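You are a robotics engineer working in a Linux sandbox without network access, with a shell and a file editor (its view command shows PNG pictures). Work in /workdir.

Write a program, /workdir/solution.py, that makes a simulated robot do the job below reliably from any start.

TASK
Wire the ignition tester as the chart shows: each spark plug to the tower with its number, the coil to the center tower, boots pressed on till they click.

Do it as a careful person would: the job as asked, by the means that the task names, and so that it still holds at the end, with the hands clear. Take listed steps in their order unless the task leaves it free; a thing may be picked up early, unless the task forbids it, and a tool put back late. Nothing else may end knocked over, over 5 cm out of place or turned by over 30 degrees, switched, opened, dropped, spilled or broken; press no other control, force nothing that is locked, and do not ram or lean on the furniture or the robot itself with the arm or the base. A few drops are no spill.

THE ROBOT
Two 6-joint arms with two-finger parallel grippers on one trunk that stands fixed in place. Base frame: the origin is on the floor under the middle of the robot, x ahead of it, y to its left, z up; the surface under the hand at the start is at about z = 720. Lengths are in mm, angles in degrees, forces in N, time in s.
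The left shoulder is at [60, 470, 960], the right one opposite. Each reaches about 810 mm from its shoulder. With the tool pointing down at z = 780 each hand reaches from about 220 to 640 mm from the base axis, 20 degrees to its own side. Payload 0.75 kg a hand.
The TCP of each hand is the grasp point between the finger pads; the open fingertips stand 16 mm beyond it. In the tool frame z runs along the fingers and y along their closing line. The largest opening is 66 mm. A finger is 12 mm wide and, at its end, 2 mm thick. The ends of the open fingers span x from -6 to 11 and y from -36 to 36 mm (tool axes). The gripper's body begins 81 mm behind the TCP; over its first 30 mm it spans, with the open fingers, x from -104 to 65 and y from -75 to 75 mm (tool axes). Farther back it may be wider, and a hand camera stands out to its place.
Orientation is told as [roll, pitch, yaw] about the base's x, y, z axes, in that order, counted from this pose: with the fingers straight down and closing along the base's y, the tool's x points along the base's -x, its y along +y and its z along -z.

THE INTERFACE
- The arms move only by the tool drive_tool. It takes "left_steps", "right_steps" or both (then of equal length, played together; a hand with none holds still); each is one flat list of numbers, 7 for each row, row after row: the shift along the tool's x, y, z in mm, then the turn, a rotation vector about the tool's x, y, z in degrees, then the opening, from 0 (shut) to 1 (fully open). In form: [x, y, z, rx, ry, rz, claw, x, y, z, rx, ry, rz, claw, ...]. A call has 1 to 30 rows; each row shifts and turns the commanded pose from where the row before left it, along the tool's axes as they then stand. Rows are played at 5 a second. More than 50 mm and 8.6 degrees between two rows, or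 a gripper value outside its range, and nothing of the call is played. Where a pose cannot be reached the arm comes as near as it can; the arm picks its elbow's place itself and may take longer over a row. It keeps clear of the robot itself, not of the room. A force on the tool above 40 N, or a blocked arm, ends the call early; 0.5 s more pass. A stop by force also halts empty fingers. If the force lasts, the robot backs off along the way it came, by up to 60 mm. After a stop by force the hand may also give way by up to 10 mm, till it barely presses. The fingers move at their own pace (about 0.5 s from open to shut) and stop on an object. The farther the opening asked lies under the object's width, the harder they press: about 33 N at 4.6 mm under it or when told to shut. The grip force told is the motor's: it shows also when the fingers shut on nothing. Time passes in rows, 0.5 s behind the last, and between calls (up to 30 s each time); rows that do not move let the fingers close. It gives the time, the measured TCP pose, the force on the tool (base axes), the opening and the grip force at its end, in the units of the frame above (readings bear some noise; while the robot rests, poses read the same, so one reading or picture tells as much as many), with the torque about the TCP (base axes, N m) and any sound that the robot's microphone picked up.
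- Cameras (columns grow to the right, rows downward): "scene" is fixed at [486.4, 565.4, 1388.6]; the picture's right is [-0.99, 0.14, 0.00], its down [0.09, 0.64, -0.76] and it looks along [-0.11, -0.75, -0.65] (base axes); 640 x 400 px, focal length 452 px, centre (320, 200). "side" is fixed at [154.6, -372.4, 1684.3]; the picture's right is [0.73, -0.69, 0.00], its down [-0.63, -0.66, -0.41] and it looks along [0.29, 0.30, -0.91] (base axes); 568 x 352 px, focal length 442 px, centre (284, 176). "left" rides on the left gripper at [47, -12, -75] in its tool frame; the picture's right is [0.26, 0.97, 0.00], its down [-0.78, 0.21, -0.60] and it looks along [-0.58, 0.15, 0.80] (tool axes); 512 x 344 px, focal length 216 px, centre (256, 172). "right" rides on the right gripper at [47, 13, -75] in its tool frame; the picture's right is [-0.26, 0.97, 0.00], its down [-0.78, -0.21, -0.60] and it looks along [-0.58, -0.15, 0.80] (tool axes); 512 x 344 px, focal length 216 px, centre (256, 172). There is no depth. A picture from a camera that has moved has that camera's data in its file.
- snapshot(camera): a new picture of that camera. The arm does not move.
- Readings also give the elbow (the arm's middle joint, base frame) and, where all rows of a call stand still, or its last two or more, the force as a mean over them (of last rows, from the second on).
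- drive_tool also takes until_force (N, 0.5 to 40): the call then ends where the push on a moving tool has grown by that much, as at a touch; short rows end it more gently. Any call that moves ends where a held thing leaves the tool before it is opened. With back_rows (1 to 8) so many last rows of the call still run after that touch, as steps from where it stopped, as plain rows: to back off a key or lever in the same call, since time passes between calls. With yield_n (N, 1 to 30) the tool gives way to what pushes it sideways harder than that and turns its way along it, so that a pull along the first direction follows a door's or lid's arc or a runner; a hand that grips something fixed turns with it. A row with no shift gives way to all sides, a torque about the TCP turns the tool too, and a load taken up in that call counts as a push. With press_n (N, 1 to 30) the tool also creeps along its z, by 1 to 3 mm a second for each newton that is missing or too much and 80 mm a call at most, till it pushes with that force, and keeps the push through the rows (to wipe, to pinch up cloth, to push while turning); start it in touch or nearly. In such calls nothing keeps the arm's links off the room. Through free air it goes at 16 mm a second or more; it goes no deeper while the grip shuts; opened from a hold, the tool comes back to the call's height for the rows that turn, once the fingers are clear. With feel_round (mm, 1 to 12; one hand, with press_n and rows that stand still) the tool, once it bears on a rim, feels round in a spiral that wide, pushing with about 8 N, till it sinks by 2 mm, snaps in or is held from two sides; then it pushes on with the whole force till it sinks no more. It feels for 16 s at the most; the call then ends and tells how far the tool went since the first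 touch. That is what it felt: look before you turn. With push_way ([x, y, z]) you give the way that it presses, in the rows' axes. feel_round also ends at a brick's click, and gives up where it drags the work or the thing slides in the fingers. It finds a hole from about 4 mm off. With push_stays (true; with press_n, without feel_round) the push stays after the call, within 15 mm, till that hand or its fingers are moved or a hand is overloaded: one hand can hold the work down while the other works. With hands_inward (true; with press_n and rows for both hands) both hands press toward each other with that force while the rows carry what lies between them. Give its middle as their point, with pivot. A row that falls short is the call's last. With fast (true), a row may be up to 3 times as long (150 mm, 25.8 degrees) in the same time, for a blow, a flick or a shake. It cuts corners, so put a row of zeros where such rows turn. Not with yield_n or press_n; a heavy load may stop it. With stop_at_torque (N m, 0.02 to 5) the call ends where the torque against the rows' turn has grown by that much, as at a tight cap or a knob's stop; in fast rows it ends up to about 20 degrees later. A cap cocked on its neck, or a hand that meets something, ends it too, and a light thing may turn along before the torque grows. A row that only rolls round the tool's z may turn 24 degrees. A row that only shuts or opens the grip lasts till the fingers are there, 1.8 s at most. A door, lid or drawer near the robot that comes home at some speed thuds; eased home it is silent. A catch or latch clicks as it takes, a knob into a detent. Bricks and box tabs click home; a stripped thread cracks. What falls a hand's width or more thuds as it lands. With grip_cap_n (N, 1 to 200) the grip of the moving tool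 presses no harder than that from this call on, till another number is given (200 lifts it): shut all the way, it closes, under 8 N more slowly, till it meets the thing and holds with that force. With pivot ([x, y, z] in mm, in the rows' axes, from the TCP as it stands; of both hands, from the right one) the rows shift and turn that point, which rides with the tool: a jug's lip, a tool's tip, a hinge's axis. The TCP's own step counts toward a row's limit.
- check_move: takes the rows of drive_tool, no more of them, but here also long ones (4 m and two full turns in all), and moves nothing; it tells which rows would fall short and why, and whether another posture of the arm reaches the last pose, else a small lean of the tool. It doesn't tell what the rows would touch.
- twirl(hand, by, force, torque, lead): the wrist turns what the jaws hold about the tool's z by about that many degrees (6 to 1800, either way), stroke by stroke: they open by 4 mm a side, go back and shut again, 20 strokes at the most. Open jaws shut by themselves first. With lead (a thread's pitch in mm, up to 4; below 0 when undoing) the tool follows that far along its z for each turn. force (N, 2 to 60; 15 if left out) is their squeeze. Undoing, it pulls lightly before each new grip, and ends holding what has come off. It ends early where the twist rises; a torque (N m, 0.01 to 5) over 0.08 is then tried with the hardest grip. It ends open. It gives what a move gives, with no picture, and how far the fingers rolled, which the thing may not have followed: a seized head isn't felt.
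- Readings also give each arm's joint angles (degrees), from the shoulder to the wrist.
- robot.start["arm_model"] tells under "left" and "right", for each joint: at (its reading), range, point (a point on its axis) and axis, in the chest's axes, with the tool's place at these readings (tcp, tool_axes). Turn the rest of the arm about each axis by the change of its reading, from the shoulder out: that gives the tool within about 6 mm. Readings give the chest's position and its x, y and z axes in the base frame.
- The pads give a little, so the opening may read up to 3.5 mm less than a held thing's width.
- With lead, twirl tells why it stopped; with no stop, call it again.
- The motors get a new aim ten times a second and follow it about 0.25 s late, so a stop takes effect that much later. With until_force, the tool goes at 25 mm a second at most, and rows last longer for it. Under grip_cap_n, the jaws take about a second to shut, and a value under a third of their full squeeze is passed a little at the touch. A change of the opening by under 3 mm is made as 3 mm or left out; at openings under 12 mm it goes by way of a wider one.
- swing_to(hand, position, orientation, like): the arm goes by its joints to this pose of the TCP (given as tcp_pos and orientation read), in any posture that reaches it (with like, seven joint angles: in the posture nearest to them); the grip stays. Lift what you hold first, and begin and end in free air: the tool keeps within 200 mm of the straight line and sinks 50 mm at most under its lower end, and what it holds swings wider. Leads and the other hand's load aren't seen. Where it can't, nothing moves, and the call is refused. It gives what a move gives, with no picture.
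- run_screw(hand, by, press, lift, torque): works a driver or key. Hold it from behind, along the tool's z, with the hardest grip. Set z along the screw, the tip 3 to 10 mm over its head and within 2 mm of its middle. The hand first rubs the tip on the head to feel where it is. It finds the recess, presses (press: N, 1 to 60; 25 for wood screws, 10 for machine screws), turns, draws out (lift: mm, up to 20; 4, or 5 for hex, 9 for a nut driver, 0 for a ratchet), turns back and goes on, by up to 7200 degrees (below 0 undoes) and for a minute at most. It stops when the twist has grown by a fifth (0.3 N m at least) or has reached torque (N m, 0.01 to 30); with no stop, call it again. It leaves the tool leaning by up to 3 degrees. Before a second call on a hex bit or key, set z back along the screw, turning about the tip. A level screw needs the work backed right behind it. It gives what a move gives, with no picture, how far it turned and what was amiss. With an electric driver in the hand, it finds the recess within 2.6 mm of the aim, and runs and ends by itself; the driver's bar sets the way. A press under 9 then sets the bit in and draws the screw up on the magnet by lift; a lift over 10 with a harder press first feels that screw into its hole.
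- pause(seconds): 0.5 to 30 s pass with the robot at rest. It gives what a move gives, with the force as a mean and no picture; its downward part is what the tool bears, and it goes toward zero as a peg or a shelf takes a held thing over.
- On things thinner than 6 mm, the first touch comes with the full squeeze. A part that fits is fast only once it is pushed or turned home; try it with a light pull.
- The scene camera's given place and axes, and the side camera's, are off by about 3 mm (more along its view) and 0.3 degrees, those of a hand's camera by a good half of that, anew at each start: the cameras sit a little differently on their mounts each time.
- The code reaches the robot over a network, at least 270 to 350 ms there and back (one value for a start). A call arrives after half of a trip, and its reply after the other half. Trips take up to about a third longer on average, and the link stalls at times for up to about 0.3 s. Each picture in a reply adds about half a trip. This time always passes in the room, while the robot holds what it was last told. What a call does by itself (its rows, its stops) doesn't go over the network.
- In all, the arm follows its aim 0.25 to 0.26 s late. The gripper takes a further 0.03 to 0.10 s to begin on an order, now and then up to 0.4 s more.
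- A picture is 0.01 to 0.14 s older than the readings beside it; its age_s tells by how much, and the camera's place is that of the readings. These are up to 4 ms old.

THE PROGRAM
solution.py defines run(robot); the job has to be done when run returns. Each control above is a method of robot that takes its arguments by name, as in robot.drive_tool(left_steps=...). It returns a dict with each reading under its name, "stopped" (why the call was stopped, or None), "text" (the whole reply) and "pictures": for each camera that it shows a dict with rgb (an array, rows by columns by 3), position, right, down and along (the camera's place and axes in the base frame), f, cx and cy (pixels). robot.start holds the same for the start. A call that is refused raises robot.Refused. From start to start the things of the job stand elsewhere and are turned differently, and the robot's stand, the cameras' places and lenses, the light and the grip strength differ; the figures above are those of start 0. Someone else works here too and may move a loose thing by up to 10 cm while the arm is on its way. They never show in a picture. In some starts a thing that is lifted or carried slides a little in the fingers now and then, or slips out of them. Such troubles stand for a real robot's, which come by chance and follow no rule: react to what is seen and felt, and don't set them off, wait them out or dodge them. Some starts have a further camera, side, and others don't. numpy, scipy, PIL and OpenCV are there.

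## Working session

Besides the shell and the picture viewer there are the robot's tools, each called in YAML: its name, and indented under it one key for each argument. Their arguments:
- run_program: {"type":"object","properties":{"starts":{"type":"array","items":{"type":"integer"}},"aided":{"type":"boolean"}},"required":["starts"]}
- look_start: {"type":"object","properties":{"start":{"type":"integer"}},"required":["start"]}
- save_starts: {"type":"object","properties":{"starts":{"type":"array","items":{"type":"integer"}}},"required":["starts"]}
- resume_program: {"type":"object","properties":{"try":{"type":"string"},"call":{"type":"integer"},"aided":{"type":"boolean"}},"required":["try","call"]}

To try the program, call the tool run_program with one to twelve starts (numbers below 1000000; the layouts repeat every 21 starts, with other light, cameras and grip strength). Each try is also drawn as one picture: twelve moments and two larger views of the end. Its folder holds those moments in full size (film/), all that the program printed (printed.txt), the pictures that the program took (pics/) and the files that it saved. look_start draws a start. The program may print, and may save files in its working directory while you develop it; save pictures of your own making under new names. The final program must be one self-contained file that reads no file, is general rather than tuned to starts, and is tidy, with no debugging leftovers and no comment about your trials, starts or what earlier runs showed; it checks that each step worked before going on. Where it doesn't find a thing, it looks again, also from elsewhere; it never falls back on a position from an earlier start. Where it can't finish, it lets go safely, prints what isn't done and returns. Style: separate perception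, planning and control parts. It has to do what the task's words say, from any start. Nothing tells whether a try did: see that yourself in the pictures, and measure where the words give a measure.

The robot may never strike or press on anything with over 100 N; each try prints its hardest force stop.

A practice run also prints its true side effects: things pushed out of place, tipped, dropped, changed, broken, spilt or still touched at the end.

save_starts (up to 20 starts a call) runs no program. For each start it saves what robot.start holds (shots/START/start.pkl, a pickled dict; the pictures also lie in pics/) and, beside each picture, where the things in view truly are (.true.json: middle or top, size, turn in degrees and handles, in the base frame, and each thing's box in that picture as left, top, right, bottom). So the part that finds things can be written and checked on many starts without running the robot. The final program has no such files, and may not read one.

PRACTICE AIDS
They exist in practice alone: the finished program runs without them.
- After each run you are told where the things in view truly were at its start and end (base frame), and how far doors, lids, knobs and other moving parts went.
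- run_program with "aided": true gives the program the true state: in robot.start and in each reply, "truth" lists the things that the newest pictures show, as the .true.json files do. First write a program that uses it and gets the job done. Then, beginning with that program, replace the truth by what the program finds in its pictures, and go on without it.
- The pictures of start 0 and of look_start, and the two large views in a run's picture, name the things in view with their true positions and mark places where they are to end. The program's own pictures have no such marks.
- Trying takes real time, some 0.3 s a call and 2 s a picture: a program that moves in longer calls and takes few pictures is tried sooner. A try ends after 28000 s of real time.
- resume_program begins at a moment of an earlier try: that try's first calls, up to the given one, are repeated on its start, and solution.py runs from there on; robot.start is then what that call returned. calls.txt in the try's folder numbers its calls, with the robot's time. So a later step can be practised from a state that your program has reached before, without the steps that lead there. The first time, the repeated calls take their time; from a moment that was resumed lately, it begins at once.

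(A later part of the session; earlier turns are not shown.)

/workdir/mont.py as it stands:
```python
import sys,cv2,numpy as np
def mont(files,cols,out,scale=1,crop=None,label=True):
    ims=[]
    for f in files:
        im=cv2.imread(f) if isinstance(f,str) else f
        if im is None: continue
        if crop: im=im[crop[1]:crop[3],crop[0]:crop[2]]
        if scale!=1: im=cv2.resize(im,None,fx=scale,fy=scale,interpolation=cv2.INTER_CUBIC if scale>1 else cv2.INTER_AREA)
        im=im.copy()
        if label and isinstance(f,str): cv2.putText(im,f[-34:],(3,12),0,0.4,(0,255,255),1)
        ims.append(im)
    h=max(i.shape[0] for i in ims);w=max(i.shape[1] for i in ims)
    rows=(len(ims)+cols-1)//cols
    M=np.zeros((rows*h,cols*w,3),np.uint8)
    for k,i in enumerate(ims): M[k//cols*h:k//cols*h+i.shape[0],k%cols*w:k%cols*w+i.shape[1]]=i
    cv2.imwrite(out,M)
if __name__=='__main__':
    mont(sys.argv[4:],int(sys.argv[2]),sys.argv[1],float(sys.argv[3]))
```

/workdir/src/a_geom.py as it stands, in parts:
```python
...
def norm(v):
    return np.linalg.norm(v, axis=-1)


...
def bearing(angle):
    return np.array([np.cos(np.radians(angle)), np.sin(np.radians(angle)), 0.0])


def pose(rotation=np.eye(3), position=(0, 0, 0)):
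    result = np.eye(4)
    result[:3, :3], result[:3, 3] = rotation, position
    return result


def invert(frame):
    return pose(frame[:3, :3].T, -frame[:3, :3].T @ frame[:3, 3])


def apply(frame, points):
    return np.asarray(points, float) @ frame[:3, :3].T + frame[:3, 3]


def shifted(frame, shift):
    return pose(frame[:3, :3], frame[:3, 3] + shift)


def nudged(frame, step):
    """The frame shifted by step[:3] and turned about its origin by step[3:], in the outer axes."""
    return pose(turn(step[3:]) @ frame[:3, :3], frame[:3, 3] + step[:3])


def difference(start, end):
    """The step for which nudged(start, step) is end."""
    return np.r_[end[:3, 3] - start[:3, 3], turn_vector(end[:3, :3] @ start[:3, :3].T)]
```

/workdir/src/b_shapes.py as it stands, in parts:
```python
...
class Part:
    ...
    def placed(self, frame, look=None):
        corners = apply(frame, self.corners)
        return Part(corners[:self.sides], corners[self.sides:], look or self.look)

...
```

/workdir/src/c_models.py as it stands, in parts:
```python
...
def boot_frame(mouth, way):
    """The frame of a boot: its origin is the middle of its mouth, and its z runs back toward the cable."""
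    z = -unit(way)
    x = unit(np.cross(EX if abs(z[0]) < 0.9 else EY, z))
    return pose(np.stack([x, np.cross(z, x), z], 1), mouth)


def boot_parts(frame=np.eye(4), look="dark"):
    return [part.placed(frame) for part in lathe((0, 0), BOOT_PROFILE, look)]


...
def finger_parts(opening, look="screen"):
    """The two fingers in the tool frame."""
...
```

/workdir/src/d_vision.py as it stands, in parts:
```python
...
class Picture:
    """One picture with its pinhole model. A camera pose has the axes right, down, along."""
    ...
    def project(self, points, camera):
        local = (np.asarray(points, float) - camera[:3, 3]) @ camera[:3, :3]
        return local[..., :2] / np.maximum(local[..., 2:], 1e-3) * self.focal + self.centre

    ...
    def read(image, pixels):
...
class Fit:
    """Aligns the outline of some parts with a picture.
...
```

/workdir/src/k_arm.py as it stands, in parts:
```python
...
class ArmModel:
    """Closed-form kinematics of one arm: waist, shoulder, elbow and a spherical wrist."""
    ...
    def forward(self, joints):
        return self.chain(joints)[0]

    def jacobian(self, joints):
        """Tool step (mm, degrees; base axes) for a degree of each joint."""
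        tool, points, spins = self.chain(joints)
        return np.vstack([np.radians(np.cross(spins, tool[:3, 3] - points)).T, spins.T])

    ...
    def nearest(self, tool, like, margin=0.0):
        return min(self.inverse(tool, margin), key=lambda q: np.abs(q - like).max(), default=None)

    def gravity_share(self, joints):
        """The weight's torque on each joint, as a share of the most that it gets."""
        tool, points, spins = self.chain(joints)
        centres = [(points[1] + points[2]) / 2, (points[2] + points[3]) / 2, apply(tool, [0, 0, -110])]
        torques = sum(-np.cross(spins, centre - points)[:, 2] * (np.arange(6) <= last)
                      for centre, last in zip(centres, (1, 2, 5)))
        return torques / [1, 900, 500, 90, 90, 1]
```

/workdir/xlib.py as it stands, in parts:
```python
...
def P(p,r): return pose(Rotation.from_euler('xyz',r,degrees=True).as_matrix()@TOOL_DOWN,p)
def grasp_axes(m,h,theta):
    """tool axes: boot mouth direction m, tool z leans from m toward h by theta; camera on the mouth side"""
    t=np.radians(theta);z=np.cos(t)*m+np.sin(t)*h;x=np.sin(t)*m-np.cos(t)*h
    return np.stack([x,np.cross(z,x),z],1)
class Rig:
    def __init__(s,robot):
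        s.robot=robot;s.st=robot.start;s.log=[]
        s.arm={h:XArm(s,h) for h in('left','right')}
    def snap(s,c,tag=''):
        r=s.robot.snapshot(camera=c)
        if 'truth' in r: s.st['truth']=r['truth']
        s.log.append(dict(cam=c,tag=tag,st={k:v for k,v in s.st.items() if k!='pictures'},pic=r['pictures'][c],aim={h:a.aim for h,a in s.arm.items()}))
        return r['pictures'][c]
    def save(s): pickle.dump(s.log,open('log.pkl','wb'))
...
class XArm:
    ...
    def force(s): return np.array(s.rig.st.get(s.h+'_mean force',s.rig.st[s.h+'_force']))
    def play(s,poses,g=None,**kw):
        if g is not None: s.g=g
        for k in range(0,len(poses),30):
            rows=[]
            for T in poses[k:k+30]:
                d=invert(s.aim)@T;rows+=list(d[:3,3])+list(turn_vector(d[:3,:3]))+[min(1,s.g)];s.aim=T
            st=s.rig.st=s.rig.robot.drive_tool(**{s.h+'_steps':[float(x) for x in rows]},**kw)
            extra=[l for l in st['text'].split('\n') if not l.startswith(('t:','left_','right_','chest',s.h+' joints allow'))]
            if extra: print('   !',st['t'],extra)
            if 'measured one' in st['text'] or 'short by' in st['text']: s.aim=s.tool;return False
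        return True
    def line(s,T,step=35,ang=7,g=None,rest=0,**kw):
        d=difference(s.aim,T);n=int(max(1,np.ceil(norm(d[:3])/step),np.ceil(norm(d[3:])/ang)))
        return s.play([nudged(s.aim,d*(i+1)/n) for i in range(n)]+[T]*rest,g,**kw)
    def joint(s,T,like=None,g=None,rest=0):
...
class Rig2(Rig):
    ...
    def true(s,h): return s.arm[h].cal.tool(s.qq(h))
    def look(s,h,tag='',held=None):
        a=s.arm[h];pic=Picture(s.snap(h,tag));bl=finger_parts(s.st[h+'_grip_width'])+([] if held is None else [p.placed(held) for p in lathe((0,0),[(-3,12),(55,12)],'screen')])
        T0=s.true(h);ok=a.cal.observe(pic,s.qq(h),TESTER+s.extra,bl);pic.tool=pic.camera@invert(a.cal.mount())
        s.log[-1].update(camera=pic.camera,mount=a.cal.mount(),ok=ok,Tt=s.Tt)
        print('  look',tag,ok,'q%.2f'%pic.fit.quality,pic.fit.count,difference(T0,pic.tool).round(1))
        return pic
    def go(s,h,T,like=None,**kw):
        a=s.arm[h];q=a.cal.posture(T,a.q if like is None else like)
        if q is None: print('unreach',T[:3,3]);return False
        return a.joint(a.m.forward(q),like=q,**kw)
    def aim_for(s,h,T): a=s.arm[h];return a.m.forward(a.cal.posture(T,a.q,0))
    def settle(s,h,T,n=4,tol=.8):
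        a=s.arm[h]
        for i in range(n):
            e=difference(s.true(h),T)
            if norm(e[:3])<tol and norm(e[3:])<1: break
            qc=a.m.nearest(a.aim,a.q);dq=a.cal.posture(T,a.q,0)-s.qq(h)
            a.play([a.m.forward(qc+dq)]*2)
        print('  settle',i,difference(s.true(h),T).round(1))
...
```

View /workdir/v/m.png

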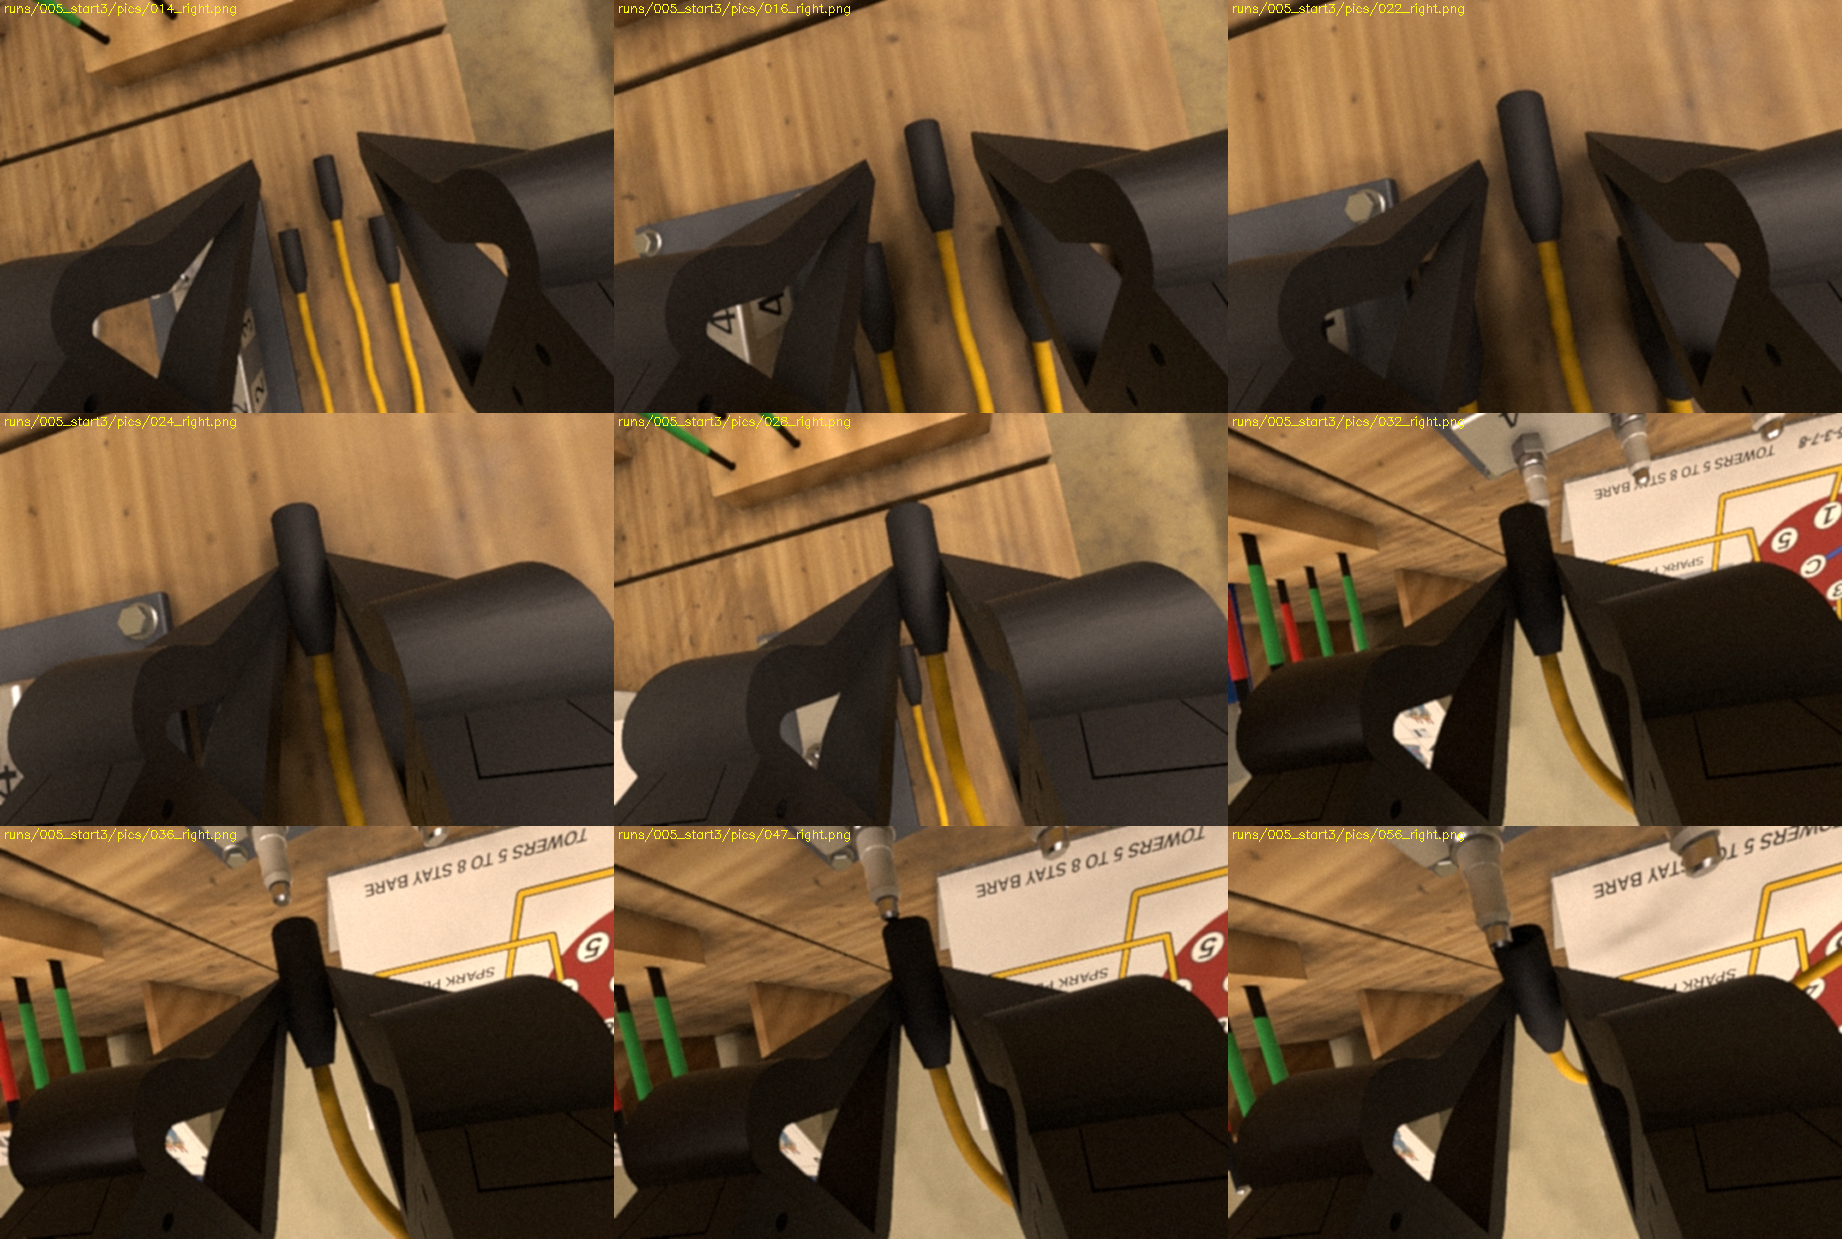

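View /workdir/runs/005_start3/film.png

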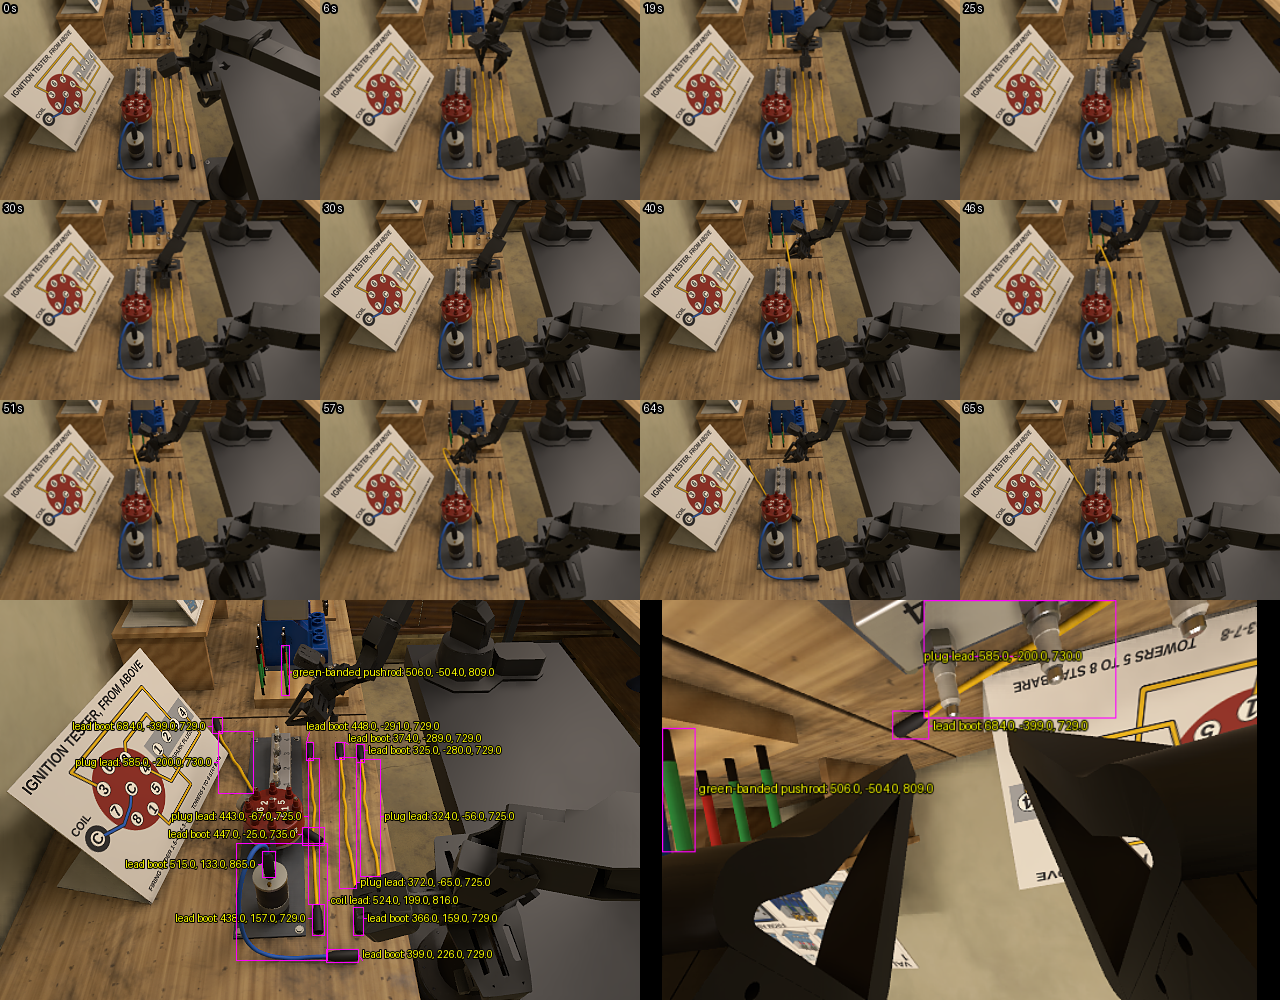

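```bash
cd /workdir && export OMP_NUM_THREADS=1 OPENBLAS_NUM_THREADS=1 && cat fitmodel.py | sed -n 1,30p; cat > t4.py <<'EOF'
from xlib import *
from mont import mont
log=pickle.load(open('runs/005_start3/log.pkl','rb'))
ims=[]
def draw(pic,fit,s=3,crop=(180,40,340,240)):
    im=cv2.resize((255*(pic.rgb/255)**.6).astype(np.uint8)[:,:,::-1],None,fx=s,fy=s,interpolation=cv2.INTER_CUBIC)
    for p in pic.project(fit.outline.points,fit.camera): cv2.circle(im,tuple(((p+.5)*s).astype(int)),1,(0,255,0),-1)
    return im[crop[1]*s:crop[3]*s,crop[0]*s:crop[2]*s]
mount=None
for e in log:
    if e['cam']!='right': continue
    if 'mount' in e: mount=e['mount']
    if e['tag'] not in('near','at','shut','lift','stand','hover','push'): continue
    pic=Picture(e['pic']);th=np.radians(52)
    m=np.array([np.sin(th),0,np.cos(th)]);h=np.array([-np.cos(th),0,np.sin(th)])
    B0=boot_frame(m*32+h*(5 if e['tag']!='near' else 35),m)
    ax=np.stack([m,EY,h],1);S=np.array([4,2,4,.01,6,2]);mid=pose(position=[0,0,26])
    def B(x): 
        d=x*S;return nudged(B0@mid,np.r_[ax@d[:3],ax@d[3:]])@invert(mid)
    fit=Fit(pic,boot_parts(),lambda x:invert(B(x))@mount,6,[p.placed(invert(mount)) for p in finger_parts(e['st']['right_grip_width'])])
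    sd=np.sqrt(np.diag(np.linalg.inv(fit.information+np.eye(6))))*S
    out=''
    if 'camera' in e:
        c=apply(e['camera']@invert(mount)@B(fit.x),[0,0,26]);tb=[(apply(invert(e['Tt']),b['centre']),b.get('tilt')) for b in e['st']['truth'] if b['name']=='lead boot']
        t=min(tb,key=lambda t:norm(t[0]-c));out=f'err {(c-t[0]).round(1)} tilt {t[1]}'
    print(e['tag'],'q%.2f'%fit.quality,fit.count,(fit.x*S).round(1),sd.round(1),out)
    ims.append(draw(pic,fit))
mont(ims[:8],4,'v/m.png')
EOF
python t4.py
```

```text
from model0 import *
from d_vision import *
PAR=dict(plx0=-56,plx1=70,ply0=-333,ply1=207,plz=6,bx0=-29,bx1=15,by0=-307.5,by1=-102.4,bz=41,p1=-129,dp=50,hexz=50,hexr=8.5,colz=55,colr=7,insr=5.5,slz=76,slr=5,tipz=84,tipr=3.2,
 R=44,c0z=70,c0r=60,c1z=101,c1r=58,c2z=106,c2r=56,c3z=108.5,c3r=50,t0r=8.6,t1z=118.5,t1r=7.2,t2z=132.5,t2r=5,ttz=138.5,coily=150,coilr=28,coilz=108,lbz0=12,lbz1=37,lbw=10.5,bodyr=58,bodyz=62)
def build(p):
    g=type('P',(),p)
    P=[box((g.plx0,g.plx1),(g.ply0,g.ply1),(0,g.plz),'plate'),box((g.bx0,g.bx1),(g.by0,g.by1),(g.plz,g.bz),'block')]
    for i in range(4):
        c=(0,g.p1-g.dp*i)
        P+=lathe(c,[(g.bz,g.hexr),(g.hexz,g.hexr),(g.hexz,g.colr),(g.colz,g.colr)],'steel',12)
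        P+=lathe(c,[(g.colz,g.insr),(g.slz-13,g.insr),(g.slz-13,g.slr),(g.slz,g.slr),(g.slz+2,g.slr-1.2)],'china',12)
        P+=lathe(c,[(g.slz+2,g.tipr),(g.tipz-1.2,g.tipr),(g.tipz,g.tipr-1.2)],'steel',12)
        P+=[box((g.bx0-.3,g.bx0),(c[1]-g.lbw,c[1]+g.lbw),(g.lbz0,g.lbz1),'label')]
    P+=lathe((0,0),[(g.c0z,g.c0r),(g.c1z,g.c1r),(g.c2z,g.c2r),(g.c3z,g.c3r)],'red',40)
    P+=lathe((0,0),[(g.bodyz,g.bodyr),(g.c0z,g.bodyr)],'screen',20)+lathe((0,0),[(g.plz,30),(g.bodyz,45)],'screen',12)
    for c in [(0,0)]+[-g.R*bearing(45*i)[:2] for i in range(8)]:
        P+=lathe(c,[(g.c3z,g.t0r),(g.t1z,g.t1r),(g.t1z,g.t2r),(g.t2z,g.t2r)],'red',12)
        P+=lathe(c,[(g.t2z,g.tipr),(g.ttz-1.2,g.tipr),(g.ttz,g.tipr-1.2)],'steel',12)
    P+=lathe((0,g.coily),[(g.plz,g.coilr),(g.coilz,g.coilr)],'coil',24)
    P+=lathe((0,g.coily),[(g.coilz,9),(157,9),(171,5)],'dark',12)
    return P
def jac(pic,T,X,n):
    """pixel shift along n per camera step (mm, deg; outer axes)"""
    u0=pic.project(X,T)
    return np.stack([np.sum((pic.project(X,nudged(T,e*.01))-u0)*n,1)/.01 for e in np.eye(6)],1)
def measure(o,pic,T,L): return o.match(pic,pic.project(o.points,T),L)
def refine(parts,scr,pic,T,Ls=(8,5,3,2,2),sig=np.array([10,10,10,3,3,3.])):
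    T0=T
    for L in Ls:
        o=Outline(parts,scr,pic,T,2.5)
near q0.99 75 [ 1.9  0.8  3.1  0.  -2.1 -0.1] [0.3 0.2 1.2 0.  4.  0.7] err [ 0.4  0.3 -0.2] tilt 90
at q0.99 98 [ 1.2 -0.5  1.1  0.  -3.   0.4] [0.2 0.2 0.8 0.  2.9 0.6] err [0.7 0.1 0.4] tilt 90
shut q0.93 56 [ 1.1  0.4  0.9  0.  -3.5  0.6] [0.3 0.2 1.1 0.  3.5 0.6] err [0.8 0.1 0.7] tilt 90
lift q0.84 51 [ 1.1  0.2  2.   0.  -2.4  0.8] [0.3 0.2 1.2 0.  3.3 0.6] 
stand q0.98 59 [ 1.3  0.4  1.7  0.  -2.2  0.7] [0.3 0.2 0.9 0.  3.2 0.6] err [3.  0.7 0.9] tilt 2
hover q0.93 56 [ 1.5  0.2  1.8  0.  -4.2  0. ] [0.2 0.2 1.  0.  3.3 0.6] err [3.2 0.2 0.4] tilt 6
push q0.90 54 [ 1.4  0.2  1.9  0.  -4.4  0.2] [0.2 0.2 1.1 0.  3.3 0.7] 
push q0.89 51 [ 1.3  0.4  1.9  0.  -0.1 -1.3] [0.4 0.3 1.1 0.  3.9 0.8] 
push q0.72 42 [ 0.9  0.4  5.1 -0.   7.3 -2.5] [0.4 0.2 1.  0.  4.7 0.7] 
push q0.35 20 [-1.9 -0.2  0.8  0.  -0.1 -0.7] [1.6 0.5 3.5 0.  5.4 1.4] 
```

View /workdir/v/m.png

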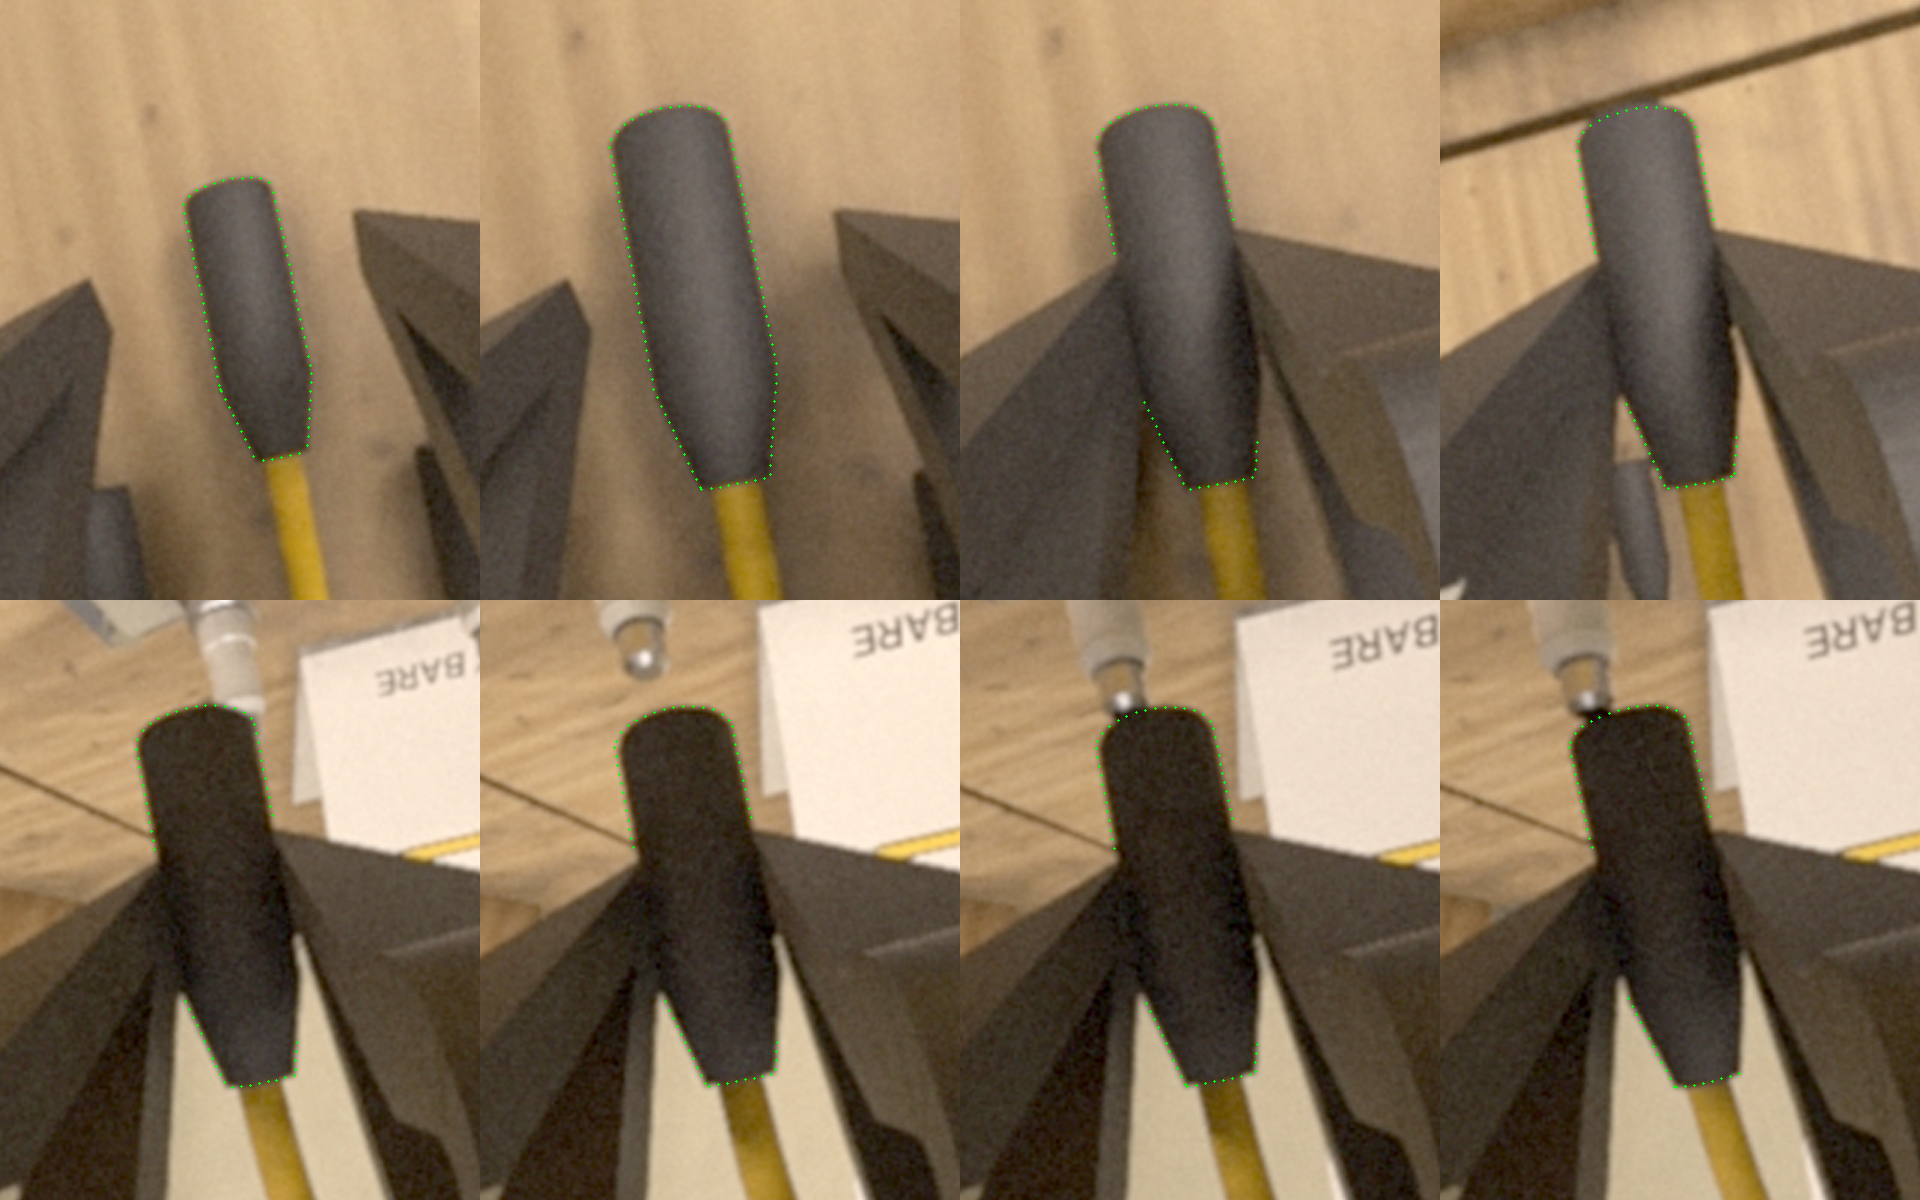

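```bash
cd /workdir && python - <<'EOF'
s=open('xlib.py').read()
s=s.replace("""            extra=[l for l in st['text'].split('\\n') if not l.startswith(('t:','left_','right_','chest',s.h+' joints allow'))]""",
"""            s.rig.log.append(dict(cam=None,tag=s.rig.tag,h=s.h,aim=s.aim,kw=kw,st={k:v for k,v in st.items() if k!='pictures'},x=s.cal.x.copy() if hasattr(s,'cal') else None))
            extra=[l for l in st['text'].split('\\n') if not l.startswith(('t:','left_','right_','chest','stops so far',s.h+' joints allow'))]""")
s=s.replace("s.robot=robot;s.st=robot.start;s.log=[]","s.robot=robot;s.st=robot.start;s.log=[];s.tag=''")
s+='''
def fit_boot(pic,mount,B0,S,opening):
    """B0: boot frame in tool frame; S: spreads along (mouth way, tool y, third) and about (tool y, third)"""
    m=-B0[:3,2];ax=np.stack([m,EY,np.cross(m,EY)],1);S=np.array([*S[:3],.01,*S[3:]]);mid=pose(position=[0,0,26])
    def B(x):
        d=x*S;return nudged(B0@mid,np.r_[ax@d[:3],ax@d[3:]])@invert(mid)
    fit=Fit(pic,boot_parts(),lambda x:invert(B(x))@mount,6,[p.placed(invert(mount)) for p in finger_parts(opening)])
    return B(fit.x),fit
'''
open('xlib.py','w').write(s)
EOF
cat > solution.py <<'EOF'
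import sys; sys.path.insert(0,'/workdir')
from xlib import *
def run(robot):
    rig=Rig2(robot);R,L=rig.arm['right'],rig.arm['left'];Tt=rig.Tt
    try: main(rig,R,L,Tt)
    finally: rig.save()
def main(rig,R,L,Tt):
    L.joint(P([300,350,1000],[0,0,0]))
    for T in (P([400,-250,960],[0,0,0]),P([400,-120,920],[0,-15,45]),Tt@pose(grasp_axes(-EZ,bearing(-10),55),[-110,0,170]),Tt@pose(grasp_axes(-EZ,bearing(-10),55),[-80,-200,120])):
        R.joint(T,rest=1);rig.look('right','cal')
    rng=np.random.default_rng(0);rig.tag='jiggle'
    q0=R.m.nearest(R.aim,R.q)
    for k in range(24):
        R.play([R.m.forward(q0+rng.uniform(-1,1,6)*[1.5,2,1.5,4,2,4])]*2)
    c=apply(invert(Tt),[408,-343,729]);m=invert(Tt)[:3,:3]@bearing(-89)
    rig.tag='move'
    for k,TH in enumerate((52,45,65,85)):
        G=pose(grasp_axes(m,-EZ,TH),c+m*26-m*32)
        if k==0: rig.go('right',shifted(G,[0,0,120]),g=.6)
        rig.go('right',shifted(G,[0,0,45]),rest=1)
        R.line(rig.aim_for('right',shifted(G,[0,0,22])),rest=1);rig.settle('right',shifted(G,[0,0,14]),2)
        pic=rig.look('right','near');B,fit=fit_boot(pic,R.cal.mount(),invert(rig.true('right'))@boot_frame(c+m*26,m),[4,3,3,1,3],40)
        zoff=apply(rig.true('right')@B,[0,0,26])[2]-9;print('TH',TH,'boot seen above true by %.1f'%zoff,fit.quality)
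        rig.tag='touch%d'%TH
        for i in range(16):
            R.line(shifted(R.aim,[0,0,-2]),rest=1);print('   z %.1f'%(rig.true('right')[2,3]-zoff),difference(G,rig.true('right')).round(1),R.force)
            if R.force[2]>14 or rig.st['stopped']: break
        rig.snap('right','touch');rig.tag='move'
        R.line(shifted(R.aim,[0,0,50]))
EOF
```

```text
(no output)
```

run_program:
  starts: [3]
  aided: true

```text
start 3: the program crashed; ended at 16 s after 11 calls; force stops 0; side effects: none; picture: runs/006_start3/film.png
truly, at the start (base frame, mm): plug lead middle [324.0, -56.0, 725.0]; lead boot middle [321.0, 168.0, 729.0], turned 1.0 degrees; lead boot middle [325.0, -280.0, 729.0], turned 1.0 degrees; plug lead middle [372.0, -65.0, 725.0]; lead boot middle [366.0, 159.0, 729.0], turned 1.0 degrees; lead boot middle [374.0, -289.0, 729.0], turned 1.0 degrees; plug lead middle [404.0, -119.0, 725.0]; lead boot middle [400.0, 105.0, 729.0], turned 1.0 degrees; lead boot middle [408.0, -343.0, 729.0], turned 1.0 degrees; plug lead middle [442.0, -67.0, 725.0]; lead boot middle [438.0, 157.0, 729.0], turned 1.0 degrees; lead boot middle [448.0, -291.0, 729.0], turned 1.0 degrees; coil lead middle [524.0, 199.0, 816.0]; lead boot middle [515.0, 133.0, 865.0], turned -89.0 degrees; lead boot middle [399.0, 226.0, 729.0], turned -90.0 degrees; green-banded pushrod middle [506.0, -504.0, 809.0], turned -89.0 degrees
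truly, at the end (base frame, mm): plug lead middle [324.0, -56.0, 725.0]; lead boot middle [321.0, 168.0, 729.0], turned 1.0 degrees; lead boot middle [325.0, -280.0, 729.0], turned 1.0 degrees; plug lead middle [372.0, -65.0, 725.0]; lead boot middle [366.0, 159.0, 729.0], turned 1.0 degrees; lead boot middle [374.0, -289.0, 729.0], turned 1.0 degrees; plug lead middle [404.0, -119.0, 725.0]; lead boot middle [400.0, 105.0, 729.0], turned 1.0 degrees; lead boot middle [408.0, -343.0, 729.0], turned 1.0 degrees; plug lead middle [442.0, -67.0, 725.0]; lead boot middle [438.0, 157.0, 729.0], turned 1.0 degrees; lead boot middle [448.0, -291.0, 729.0], turned 1.0 degrees; coil lead middle [524.0, 199.0, 816.0]; lead boot middle [515.0, 133.0, 865.0], turned -89.0 degrees; lead boot middle [399.0, 226.0, 729.0], turned -90.0 degrees; thumb screw middle [452.0, 552.0, 844.0], turned -89.0 degrees
  look cal True q0.71 352 [ 5.  -3.7  0.1 -0.7  0.  -1.9]
  look cal True q0.60 472 [-2.3  2.5  1.1 -0.2 -0.   0.1]
  look cal True q0.56 394 [-2.1  1.2 -0.8  0.   0.1  0.6]
  look cal True q0.63 345 [-1.4 -0.3  0.2  0.1  0.3 -0.1]
Traceback (most recent call last):
  File "solution.py", line 5, in run
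    try: main(rig,R,L,Tt)
         ~~~~^^^^^^^^^^^^
  File "solution.py", line 14, in main
    R.play([R.m.forward(q0+rng.uniform(-1,1,6)*[1.5,2,1.5,4,2,4])]*2)
    ~~~~~~^^^^^^^^^^^^^^^^^^^^^^^^^^^^^^^^^^^^^^^^^^^^^^^^^^^^^^^^^^^
  File "/workdir/xlib.py", line 37, in play
    st=s.rig.st=s.rig.robot.drive_tool(**{s.h+'_steps':[float(x) for x in rows]},**kw)
                ~~~~~~~~~~~~~~~~~~~~~~^^^^^^^^^^^^^^^^^^^^^^^^^^^^^^^^^^^^^^^^^^^^^^^^
Refused: row 1 steps farther than a row can; nothing moved
```

```bash
cd /workdir && sed -i 's/R.play(\[R.m.forward(q0+rng.uniform(-1,1,6)\*\[1.5,2,1.5,4,2,4\])\]\*2)/R.line(R.m.forward(q0+rng.uniform(-1,1,6)*[1.2,2,1.2,4,2,4]),rest=1)/' solution.py && grep -n "rng.uniform" solution.py
```

```text
14:        R.line(R.m.forward(q0+rng.uniform(-1,1,6)*[1.2,2,1.2,4,2,4]),rest=1)
```

run_program:
  starts: [3]
  aided: true

```text
start 3: the program ran to its end; ended at 105 s after 83 calls; force stops 0; side effects: none; picture: runs/007_start3/film.png
truly, at the start (base frame, mm): plug lead middle [324.0, -56.0, 725.0]; lead boot middle [321.0, 168.0, 729.0], turned 1.0 degrees; lead boot middle [325.0, -280.0, 729.0], turned 1.0 degrees; plug lead middle [372.0, -65.0, 725.0]; lead boot middle [366.0, 159.0, 729.0], turned 1.0 degrees; lead boot middle [374.0, -289.0, 729.0], turned 1.0 degrees; plug lead middle [404.0, -119.0, 725.0]; lead boot middle [400.0, 105.0, 729.0], turned 1.0 degrees; lead boot middle [408.0, -343.0, 729.0], turned 1.0 degrees; plug lead middle [442.0, -67.0, 725.0]; lead boot middle [438.0, 157.0, 729.0], turned 1.0 degrees; lead boot middle [448.0, -291.0, 729.0], turned 1.0 degrees; coil lead middle [524.0, 199.0, 816.0]; lead boot middle [515.0, 133.0, 865.0], turned -89.0 degrees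; lead boot middle [399.0, 226.0, 729.0], turned -90.0 degrees; green-banded pushrod middle [506.0, -504.0, 809.0], turned -89.0 degrees
truly, at the end (base frame, mm): plug lead middle [324.0, -56.0, 725.0]; lead boot middle [321.0, 168.0, 729.0], turned 1.0 degrees; lead boot middle [325.0, -280.0, 729.0], turned 1.0 degrees; plug lead middle [372.0, -65.0, 725.0]; lead boot middle [366.0, 159.0, 729.0], turned 1.0 degrees; lead boot middle [374.0, -289.0, 729.0], turned 1.0 degrees; plug lead middle [404.0, -119.0, 725.0]; lead boot middle [400.0, 105.0, 729.0], turned 1.0 degrees; lead boot middle [408.0, -343.0, 729.0], turned 1.0 degrees; plug lead middle [442.0, -67.0, 725.0]; lead boot middle [438.0, 157.0, 729.0], turned 1.0 degrees; lead boot middle [448.0, -291.0, 729.0], turned 1.0 degrees; coil lead middle [524.0, 199.0, 816.0]; lead boot middle [515.0, 133.0, 865.0], turned -89.0 degrees; lead boot middle [399.0, 226.0, 729.0], turned -90.0 degrees; solid lifter middle [424.0, -526.0, 763.0], turned -89.0 degrees
  look cal True q0.71 352 [ 5.  -3.7  0.1 -0.7  0.  -1.9]
  look cal True q0.58 465 [-2.4  2.2  1.4 -0.1  0.  -0. ]
  look cal True q0.53 382 [-2.3  1.8  0.5  0.4  0.   0.6]
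  look cal True q0.60 326 [-1.9 -0.2 -0.5 -0.1  0.5  0.1]
  settle 1 [-0.   0.1  0.1 -0.2 -0.1  0.2]
  look near True q0.96 26 [ 0.   0.3 -0.2  0.  -0.  -0. ]
TH 52 boot seen above true by -0.4 0.967032967032967
   z 20.9 [ 0.1  0.2 11.5  0.2  0.1 -0.1] [-7.2 -4.3  6. ]
   z 19.2 [-0.  -0.2  9.8  0.2  0.1 -0.1] [-7.6 -4.9  5.7]
   z 16.9 [ 0.4  0.1  7.5  0.3  0.  -0.2] [-7.1 -4.1  6.1]
   z 16.0 [ 0.8  0.4  6.6  0.2  0.  -0.1] [-10.2  -7.3   8.6]
   z 16.0 [ 1.   0.3  6.6  0.2 -0.  -0.1] [-10.9  -5.9  12.3]
   z 15.8 [ 1.2  0.7  6.4 -0.1  0.3  0.2] [-11.8  -5.7  18. ]
  settle 1 [-0.5 -0.1  0.2  0.2  0.   0.2]
  look near True q1.00 25 [ 0.  -0.   0.2 -0.  -0.1 -0.1]
TH 45 boot seen above true by -0.3 0.9484536082474226
   z 21.6 [ 0.8  0.2 12.3 -0.3 -0.1 -0.3] [-8.3 -5.9  5.9]
   z 19.8 [ 0.5  0.1 10.5 -0.3 -0.1 -0.2] [-8.3 -5.4  5.7]
   z 17.7 [ 0.6  0.4  8.4 -0.2 -0.1 -0.2] [-7.4 -5.3  7. ]
   z 16.6 [ 0.7  0.6  7.3 -0.3  0.  -0. ] [-8.5 -6.5  9. ]
   z 16.3 [ 1.2  0.7  6.9 -0.3  0.3  0.4] [-8.6 -6.2 13.2]
   z 16.0 [ 1.3  0.9  6.7 -0.4  0.7  0.8] [-11.4  -7.1  15. ]
  settle 1 [ 0.2  0.6  0.6  0.  -0.1  0.3]
  look near False q0.88 23 [-0.  0.  0.  0.  0. -0.]
TH 65 boot seen above true by 0.2 0.9578947368421052
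   z 20.1 [-1.4 -1.5 11.3 -0.2  0.4 -0.3] [-1.9 -1.3  4.1]
   z 18.8 [-1.2 -1.2 10.  -0.1  0.3 -0.3] [-1.5  0.5  5.1]
   z 16.6 [-1.7 -1.4  7.8 -0.1  0.4 -0.3] [-2.2 -0.6  4.2]
   z 16.6 [-1.6 -1.5  7.8 -0.2  0.4 -0.2] [-6.6 -3.6 11.3]
   z 16.5 [-1.6 -1.5  7.7 -0.2  0.4 -0.2] [-5.9 -1.3 13.5]
   z 16.4 [-1.1 -1.2  7.5 -0.3  0.3  0. ] [-8.6 -2.2 18. ]
  settle 1 [0.4 0.2 0.5 0.  0.  0.2]
  look near True q0.78 36 [-0.7  0.  -0.3 -0.1  0.1  0.1]
TH 85 boot seen above true by -0.3 0.9381443298969072
   z 20.6 [-0.9 -0.7 11.2 -0.1  0.  -0.1] [1.  1.1 4.1]
   z 17.4 [-1.6 -1.6  8.  -0.2  0.2 -0.1] [-1.3 -0.6  4.5]
   z 17.3 [-1.3 -1.6  8.  -0.2  0.1 -0. ] [-1.3 -0.6 10.4]
   z 17.3 [-1.3 -1.6  7.9 -0.2  0.1 -0. ] [-3.6 -0.8 12.5]
   z 17.1 [-1.1 -1.7  7.8 -0.2  0.1  0. ] [-5.  -1.3 19.7]
```

```bash
cd /workdir && export OMP_NUM_THREADS=1 OPENBLAS_NUM_THREADS=1 && cat > t5.py <<'EOF'
from xlib import *
import matplotlib; 
EOF
python t5.py; cat > t5.py <<'EOF'
from xlib import *
log=pickle.load(open('runs/007_start3/log.pkl','rb'))
m=ArmModel(pickle.load(open('shots/3/start.pkl','rb')),'right')
rows=[];prev=None
for e in log:
    if e['cam'] is not None or e['h']!='right': continue
    st=e['st'];q=np.array(st['right_joint angles'])[m.REAL_JOINTS];T=P(st['right_tcp_pos'],st['right_orientation'])
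    qm=m.nearest(T,q);qc=m.nearest(e['aim'],qm);J=m.jacobian(q)
    F=np.array(st.get('right_mean force',st['right_force']));M=np.array(st['right_wrist_torque'])
    tau=np.degrees(J[:3].T@F)/1000+J[3:].T@M
    if prev is not None: rows.append((e['tag'],qc-qm,qm-prev,tau,m.gravity_share(q),qm-q))
    prev=qm
for r in rows:
    if r[0] in('jiggle',): print(r[0][:3],'lag',r[1],'dq',r[2].round(1),'tau',r[3].round(2))
lag=np.array([r[1] for r in rows]);tau=np.array([r[3] for r in rows]);G=np.array([r[4] for r in rows])
for j in range(6):
    A=np.c_[tau[:,j],G[:,j],np.ones(len(G))];x=np.linalg.lstsq(A,lag[:,j],rcond=None)[0]
    print(j,x,'K Nm/rad',-57.3/x[0],'res',(A@x-lag[:,j]).std().round(3),'tau range',tau[:,j].min().round(2),tau[:,j].max().round(2),'G',G[:,j].min().round(2),G[:,j].max().round(2))
print(np.array([r[5] for r in rows]).mean(0),np.array([r[5] for r in rows]).std(0))
EOF
python t5.py
```

```text
jig lag [ 0.31 -0.99 -0.09 -0.22  0.44  0.58] dq [-0.  -0.9 -0.4 -4.2  0.5  3.3] tau [-0.14  3.38  2.12  0.8  -1.14  0.11]
jig lag [ 0.11  0.12  0.85 -0.02 -0.02  0.22] dq [ 0.1  0.7  0.3  7.1  0.5 -6.9] tau [ 0.38 -1.78 -1.39 -0.54  0.37 -0.05]
jig lag [ 0.41 -0.92  0.66 -0.04  0.2   0.49] dq [ 0.3 -1.7  0.6 -6.1 -0.   4. ] tau [ 1.37  2.38 -1.71 -0.47 -1.54  0.08]
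jig lag [-0.05  0.26 -0.09 -0.29 -0.22  0.61] dq [-0.9  0.4 -0.9 -0.2 -0.4  0.7] tau [-1.16 -0.54  2.33  0.76  1.24 -0.03]
jig lag [0.39 0.14 0.66 0.18 0.02 0.36] dq [ 0.3 -0.   1.6  6.4 -0.2  0.3] tau [ 0.11 -0.9  -1.6  -0.61  0.2  -0.05]
jig lag [ 0.23  0.13 -0.13 -0.19 -0.24  0.04] dq [ 0.3  0.  -1.3 -1.7 -0.4 -2.4] tau [-1.34 -0.03  2.47  0.91  1.01  0.08]
jig lag [ 0.08  0.42  0.5   0.16  0.06 -0.01] dq [-0.3  1.7  1.3 -3.3 -0.1  0.1] tau [ 0.62 -1.76 -2.09 -0.58  0.11  0.08]
jig lag [ 0.3  -1.08 -0.31  0.58 -0.14 -0.03] dq [ 0.  -0.7 -0.5  3.8 -1.2  2.4] tau [-0.44  3.44  2.34  0.62 -0.39 -0.09]
jig lag [-0.01  0.34  0.52 -0.36  0.4   0.28] dq [-0.9  0.6  0.1 -4.3  2.1 -4.8] tau [-0.02 -1.74 -1.   -0.23  0.26  0.08]
jig lag [ 0.23 -1.19 -0.23  0.5  -0.15 -0.09] dq [ 0.4 -1.2 -0.1  3.6 -2.   0.3] tau [-0.08  3.81  2.68  0.72 -0.6  -0.11]
jig lag [ 0.41 -0.91 -0.18  0.01  0.22  0.41] dq [-0.  -0.1 -0.9 -1.2 -0.1  4.5] tau [-0.55  2.85  2.34  0.67 -0.61 -0.05]
jig lag [ 0.11  0.3   0.52 -0.43  0.23  0.7 ] dq [-0.2  1.8 -0.  -3.4  1.3  1.7] tau [-0.67 -1.76  0.23  0.21  0.7   0.08]
jig lag [ 0.28  0.34  0.7  -0.01  0.12  0.26] dq [0.4 0.  0.1 2.1 0.1 1. ] tau [ 0.34 -1.94 -1.64 -0.63  0.09 -0.07]
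jig lag [ 0.26 -1.02  0.75  0.06 -0.2   0.2 ] dq [ 1.2 -0.6  0.6  0.5 -0.  -1.6] tau [ 1.68  2.25 -1.7  -0.68 -1.61 -0.06]
jig lag [ 0.09  0.03  0.54  0.61 -0.14 -0.18] dq [-1.1  0.   0.1  2.9 -1.7 -0.1] tau [ 0.33 -0.86 -1.2  -0.47  0.21 -0.07]
jig lag [ 0.28  0.45 -0.05 -0.34  0.21  0.66] dq [ 1.   0.5 -1.1  0.4  3.1  1. ] tau [-1.28 -0.26  2.48  0.93  0.89  0.08]
jig lag [ 0.06  0.2   0.77 -0.25 -0.19  0.32] dq [-1.6  0.3  1.3 -0.4 -1.6 -5.5] tau [ 0.02 -1.48 -0.59 -0.28  0.7  -0.05]
jig lag [ 0.13  0.03  0.05 -0.5  -0.03  0.56] dq [ 1.5 -0.  -0.8 -2.  -0.3  5.3] tau [-1.46 -0.18  2.    0.77  0.86  0.05]
jig lag [-0.04 -0.77  1.04 -0.73  0.29  0.24] dq [-1.7  0.  -0.2 -3.9  0.8 -7. ] tau [ 1.47  0.97 -1.87 -0.47 -1.48  0.15]
jig lag [ 0.06 -1.25  0.83 -0.04  0.1   0.3 ] dq [ 1.6 -0.4  1.  -0.4  0.7  0.4] tau [ 1.68  2.99 -1.5  -0.62 -2.21 -0.05]
jig lag [-0.06 -1.15  0.61  0.34 -0.25  0.16] dq [-0.9 -0.4  0.3  3.6 -2.   1.5] tau [ 1.53  2.88 -1.36 -0.59 -1.71 -0.12]
jig lag [ 0.17 -0.98 -0.42  0.18  0.23  0.03] dq [ 1.1 -1.  -1.  -2.   0.8  2.6] tau [-0.17  3.93  2.52  0.92 -1.2   0.06]
jig lag [-0.06  0.42 -0.1  -0.05  0.17  0.04] dq [ 0.  -0.1  0.1  1.2  1.   0.6] tau [-0.36 -0.28  1.06  0.25  0.29 -0.06]
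jig lag [ 0.17 -0.41  0.56  0.25  0.07 -0.21] dq [ 0.1  0.1 -0.   1.1  0.2 -3.6] tau [ 0.81  0.41 -1.58 -0.64 -1.   -0.07]
0 [-0.02  0.   -0.02] K Nm/rad 2912.1725339610593 res 0.204 tau range -2.25 1.68 G 0.0 0.0
1 [-0.29  2.33 -2.13] K Nm/rad 195.75153615452336 res 0.392 tau range -5.43 3.93 G 0.83 1.14
2 [-0.16 -0.99  0.98] K Nm/rad 354.37807151752384 res 0.162 tau range -3.83 4.45 G 0.45 0.88
3 [-0.11  0.89 -0.4 ] K Nm/rad 498.93111917659394 res 0.26 tau range -0.68 0.93 G 0.01 0.71
4 [-0.07 -0.89 -0.51] K Nm/rad 843.3224734483339 res 0.257 tau range -3.08 3.93 G -0.64 0.25
5 [-0.8  -1.29  0.31] K Nm/rad 71.96822081284553 res 0.336 tau range -0.31 0.15 G -0.04 0.05
[-0.   -0.03  0.01  0.02 -0.01  0.02] [0.03 0.04 0.05 0.07 0.06 0.05]Traceback (most recent call last):
  File "/workdir/t5.py", line 2, in <module>
    import matplotlib;
    ^^^^^^^^^^^^^^^^^
ModuleNotFoundError: No module named 'matplotlib'
```

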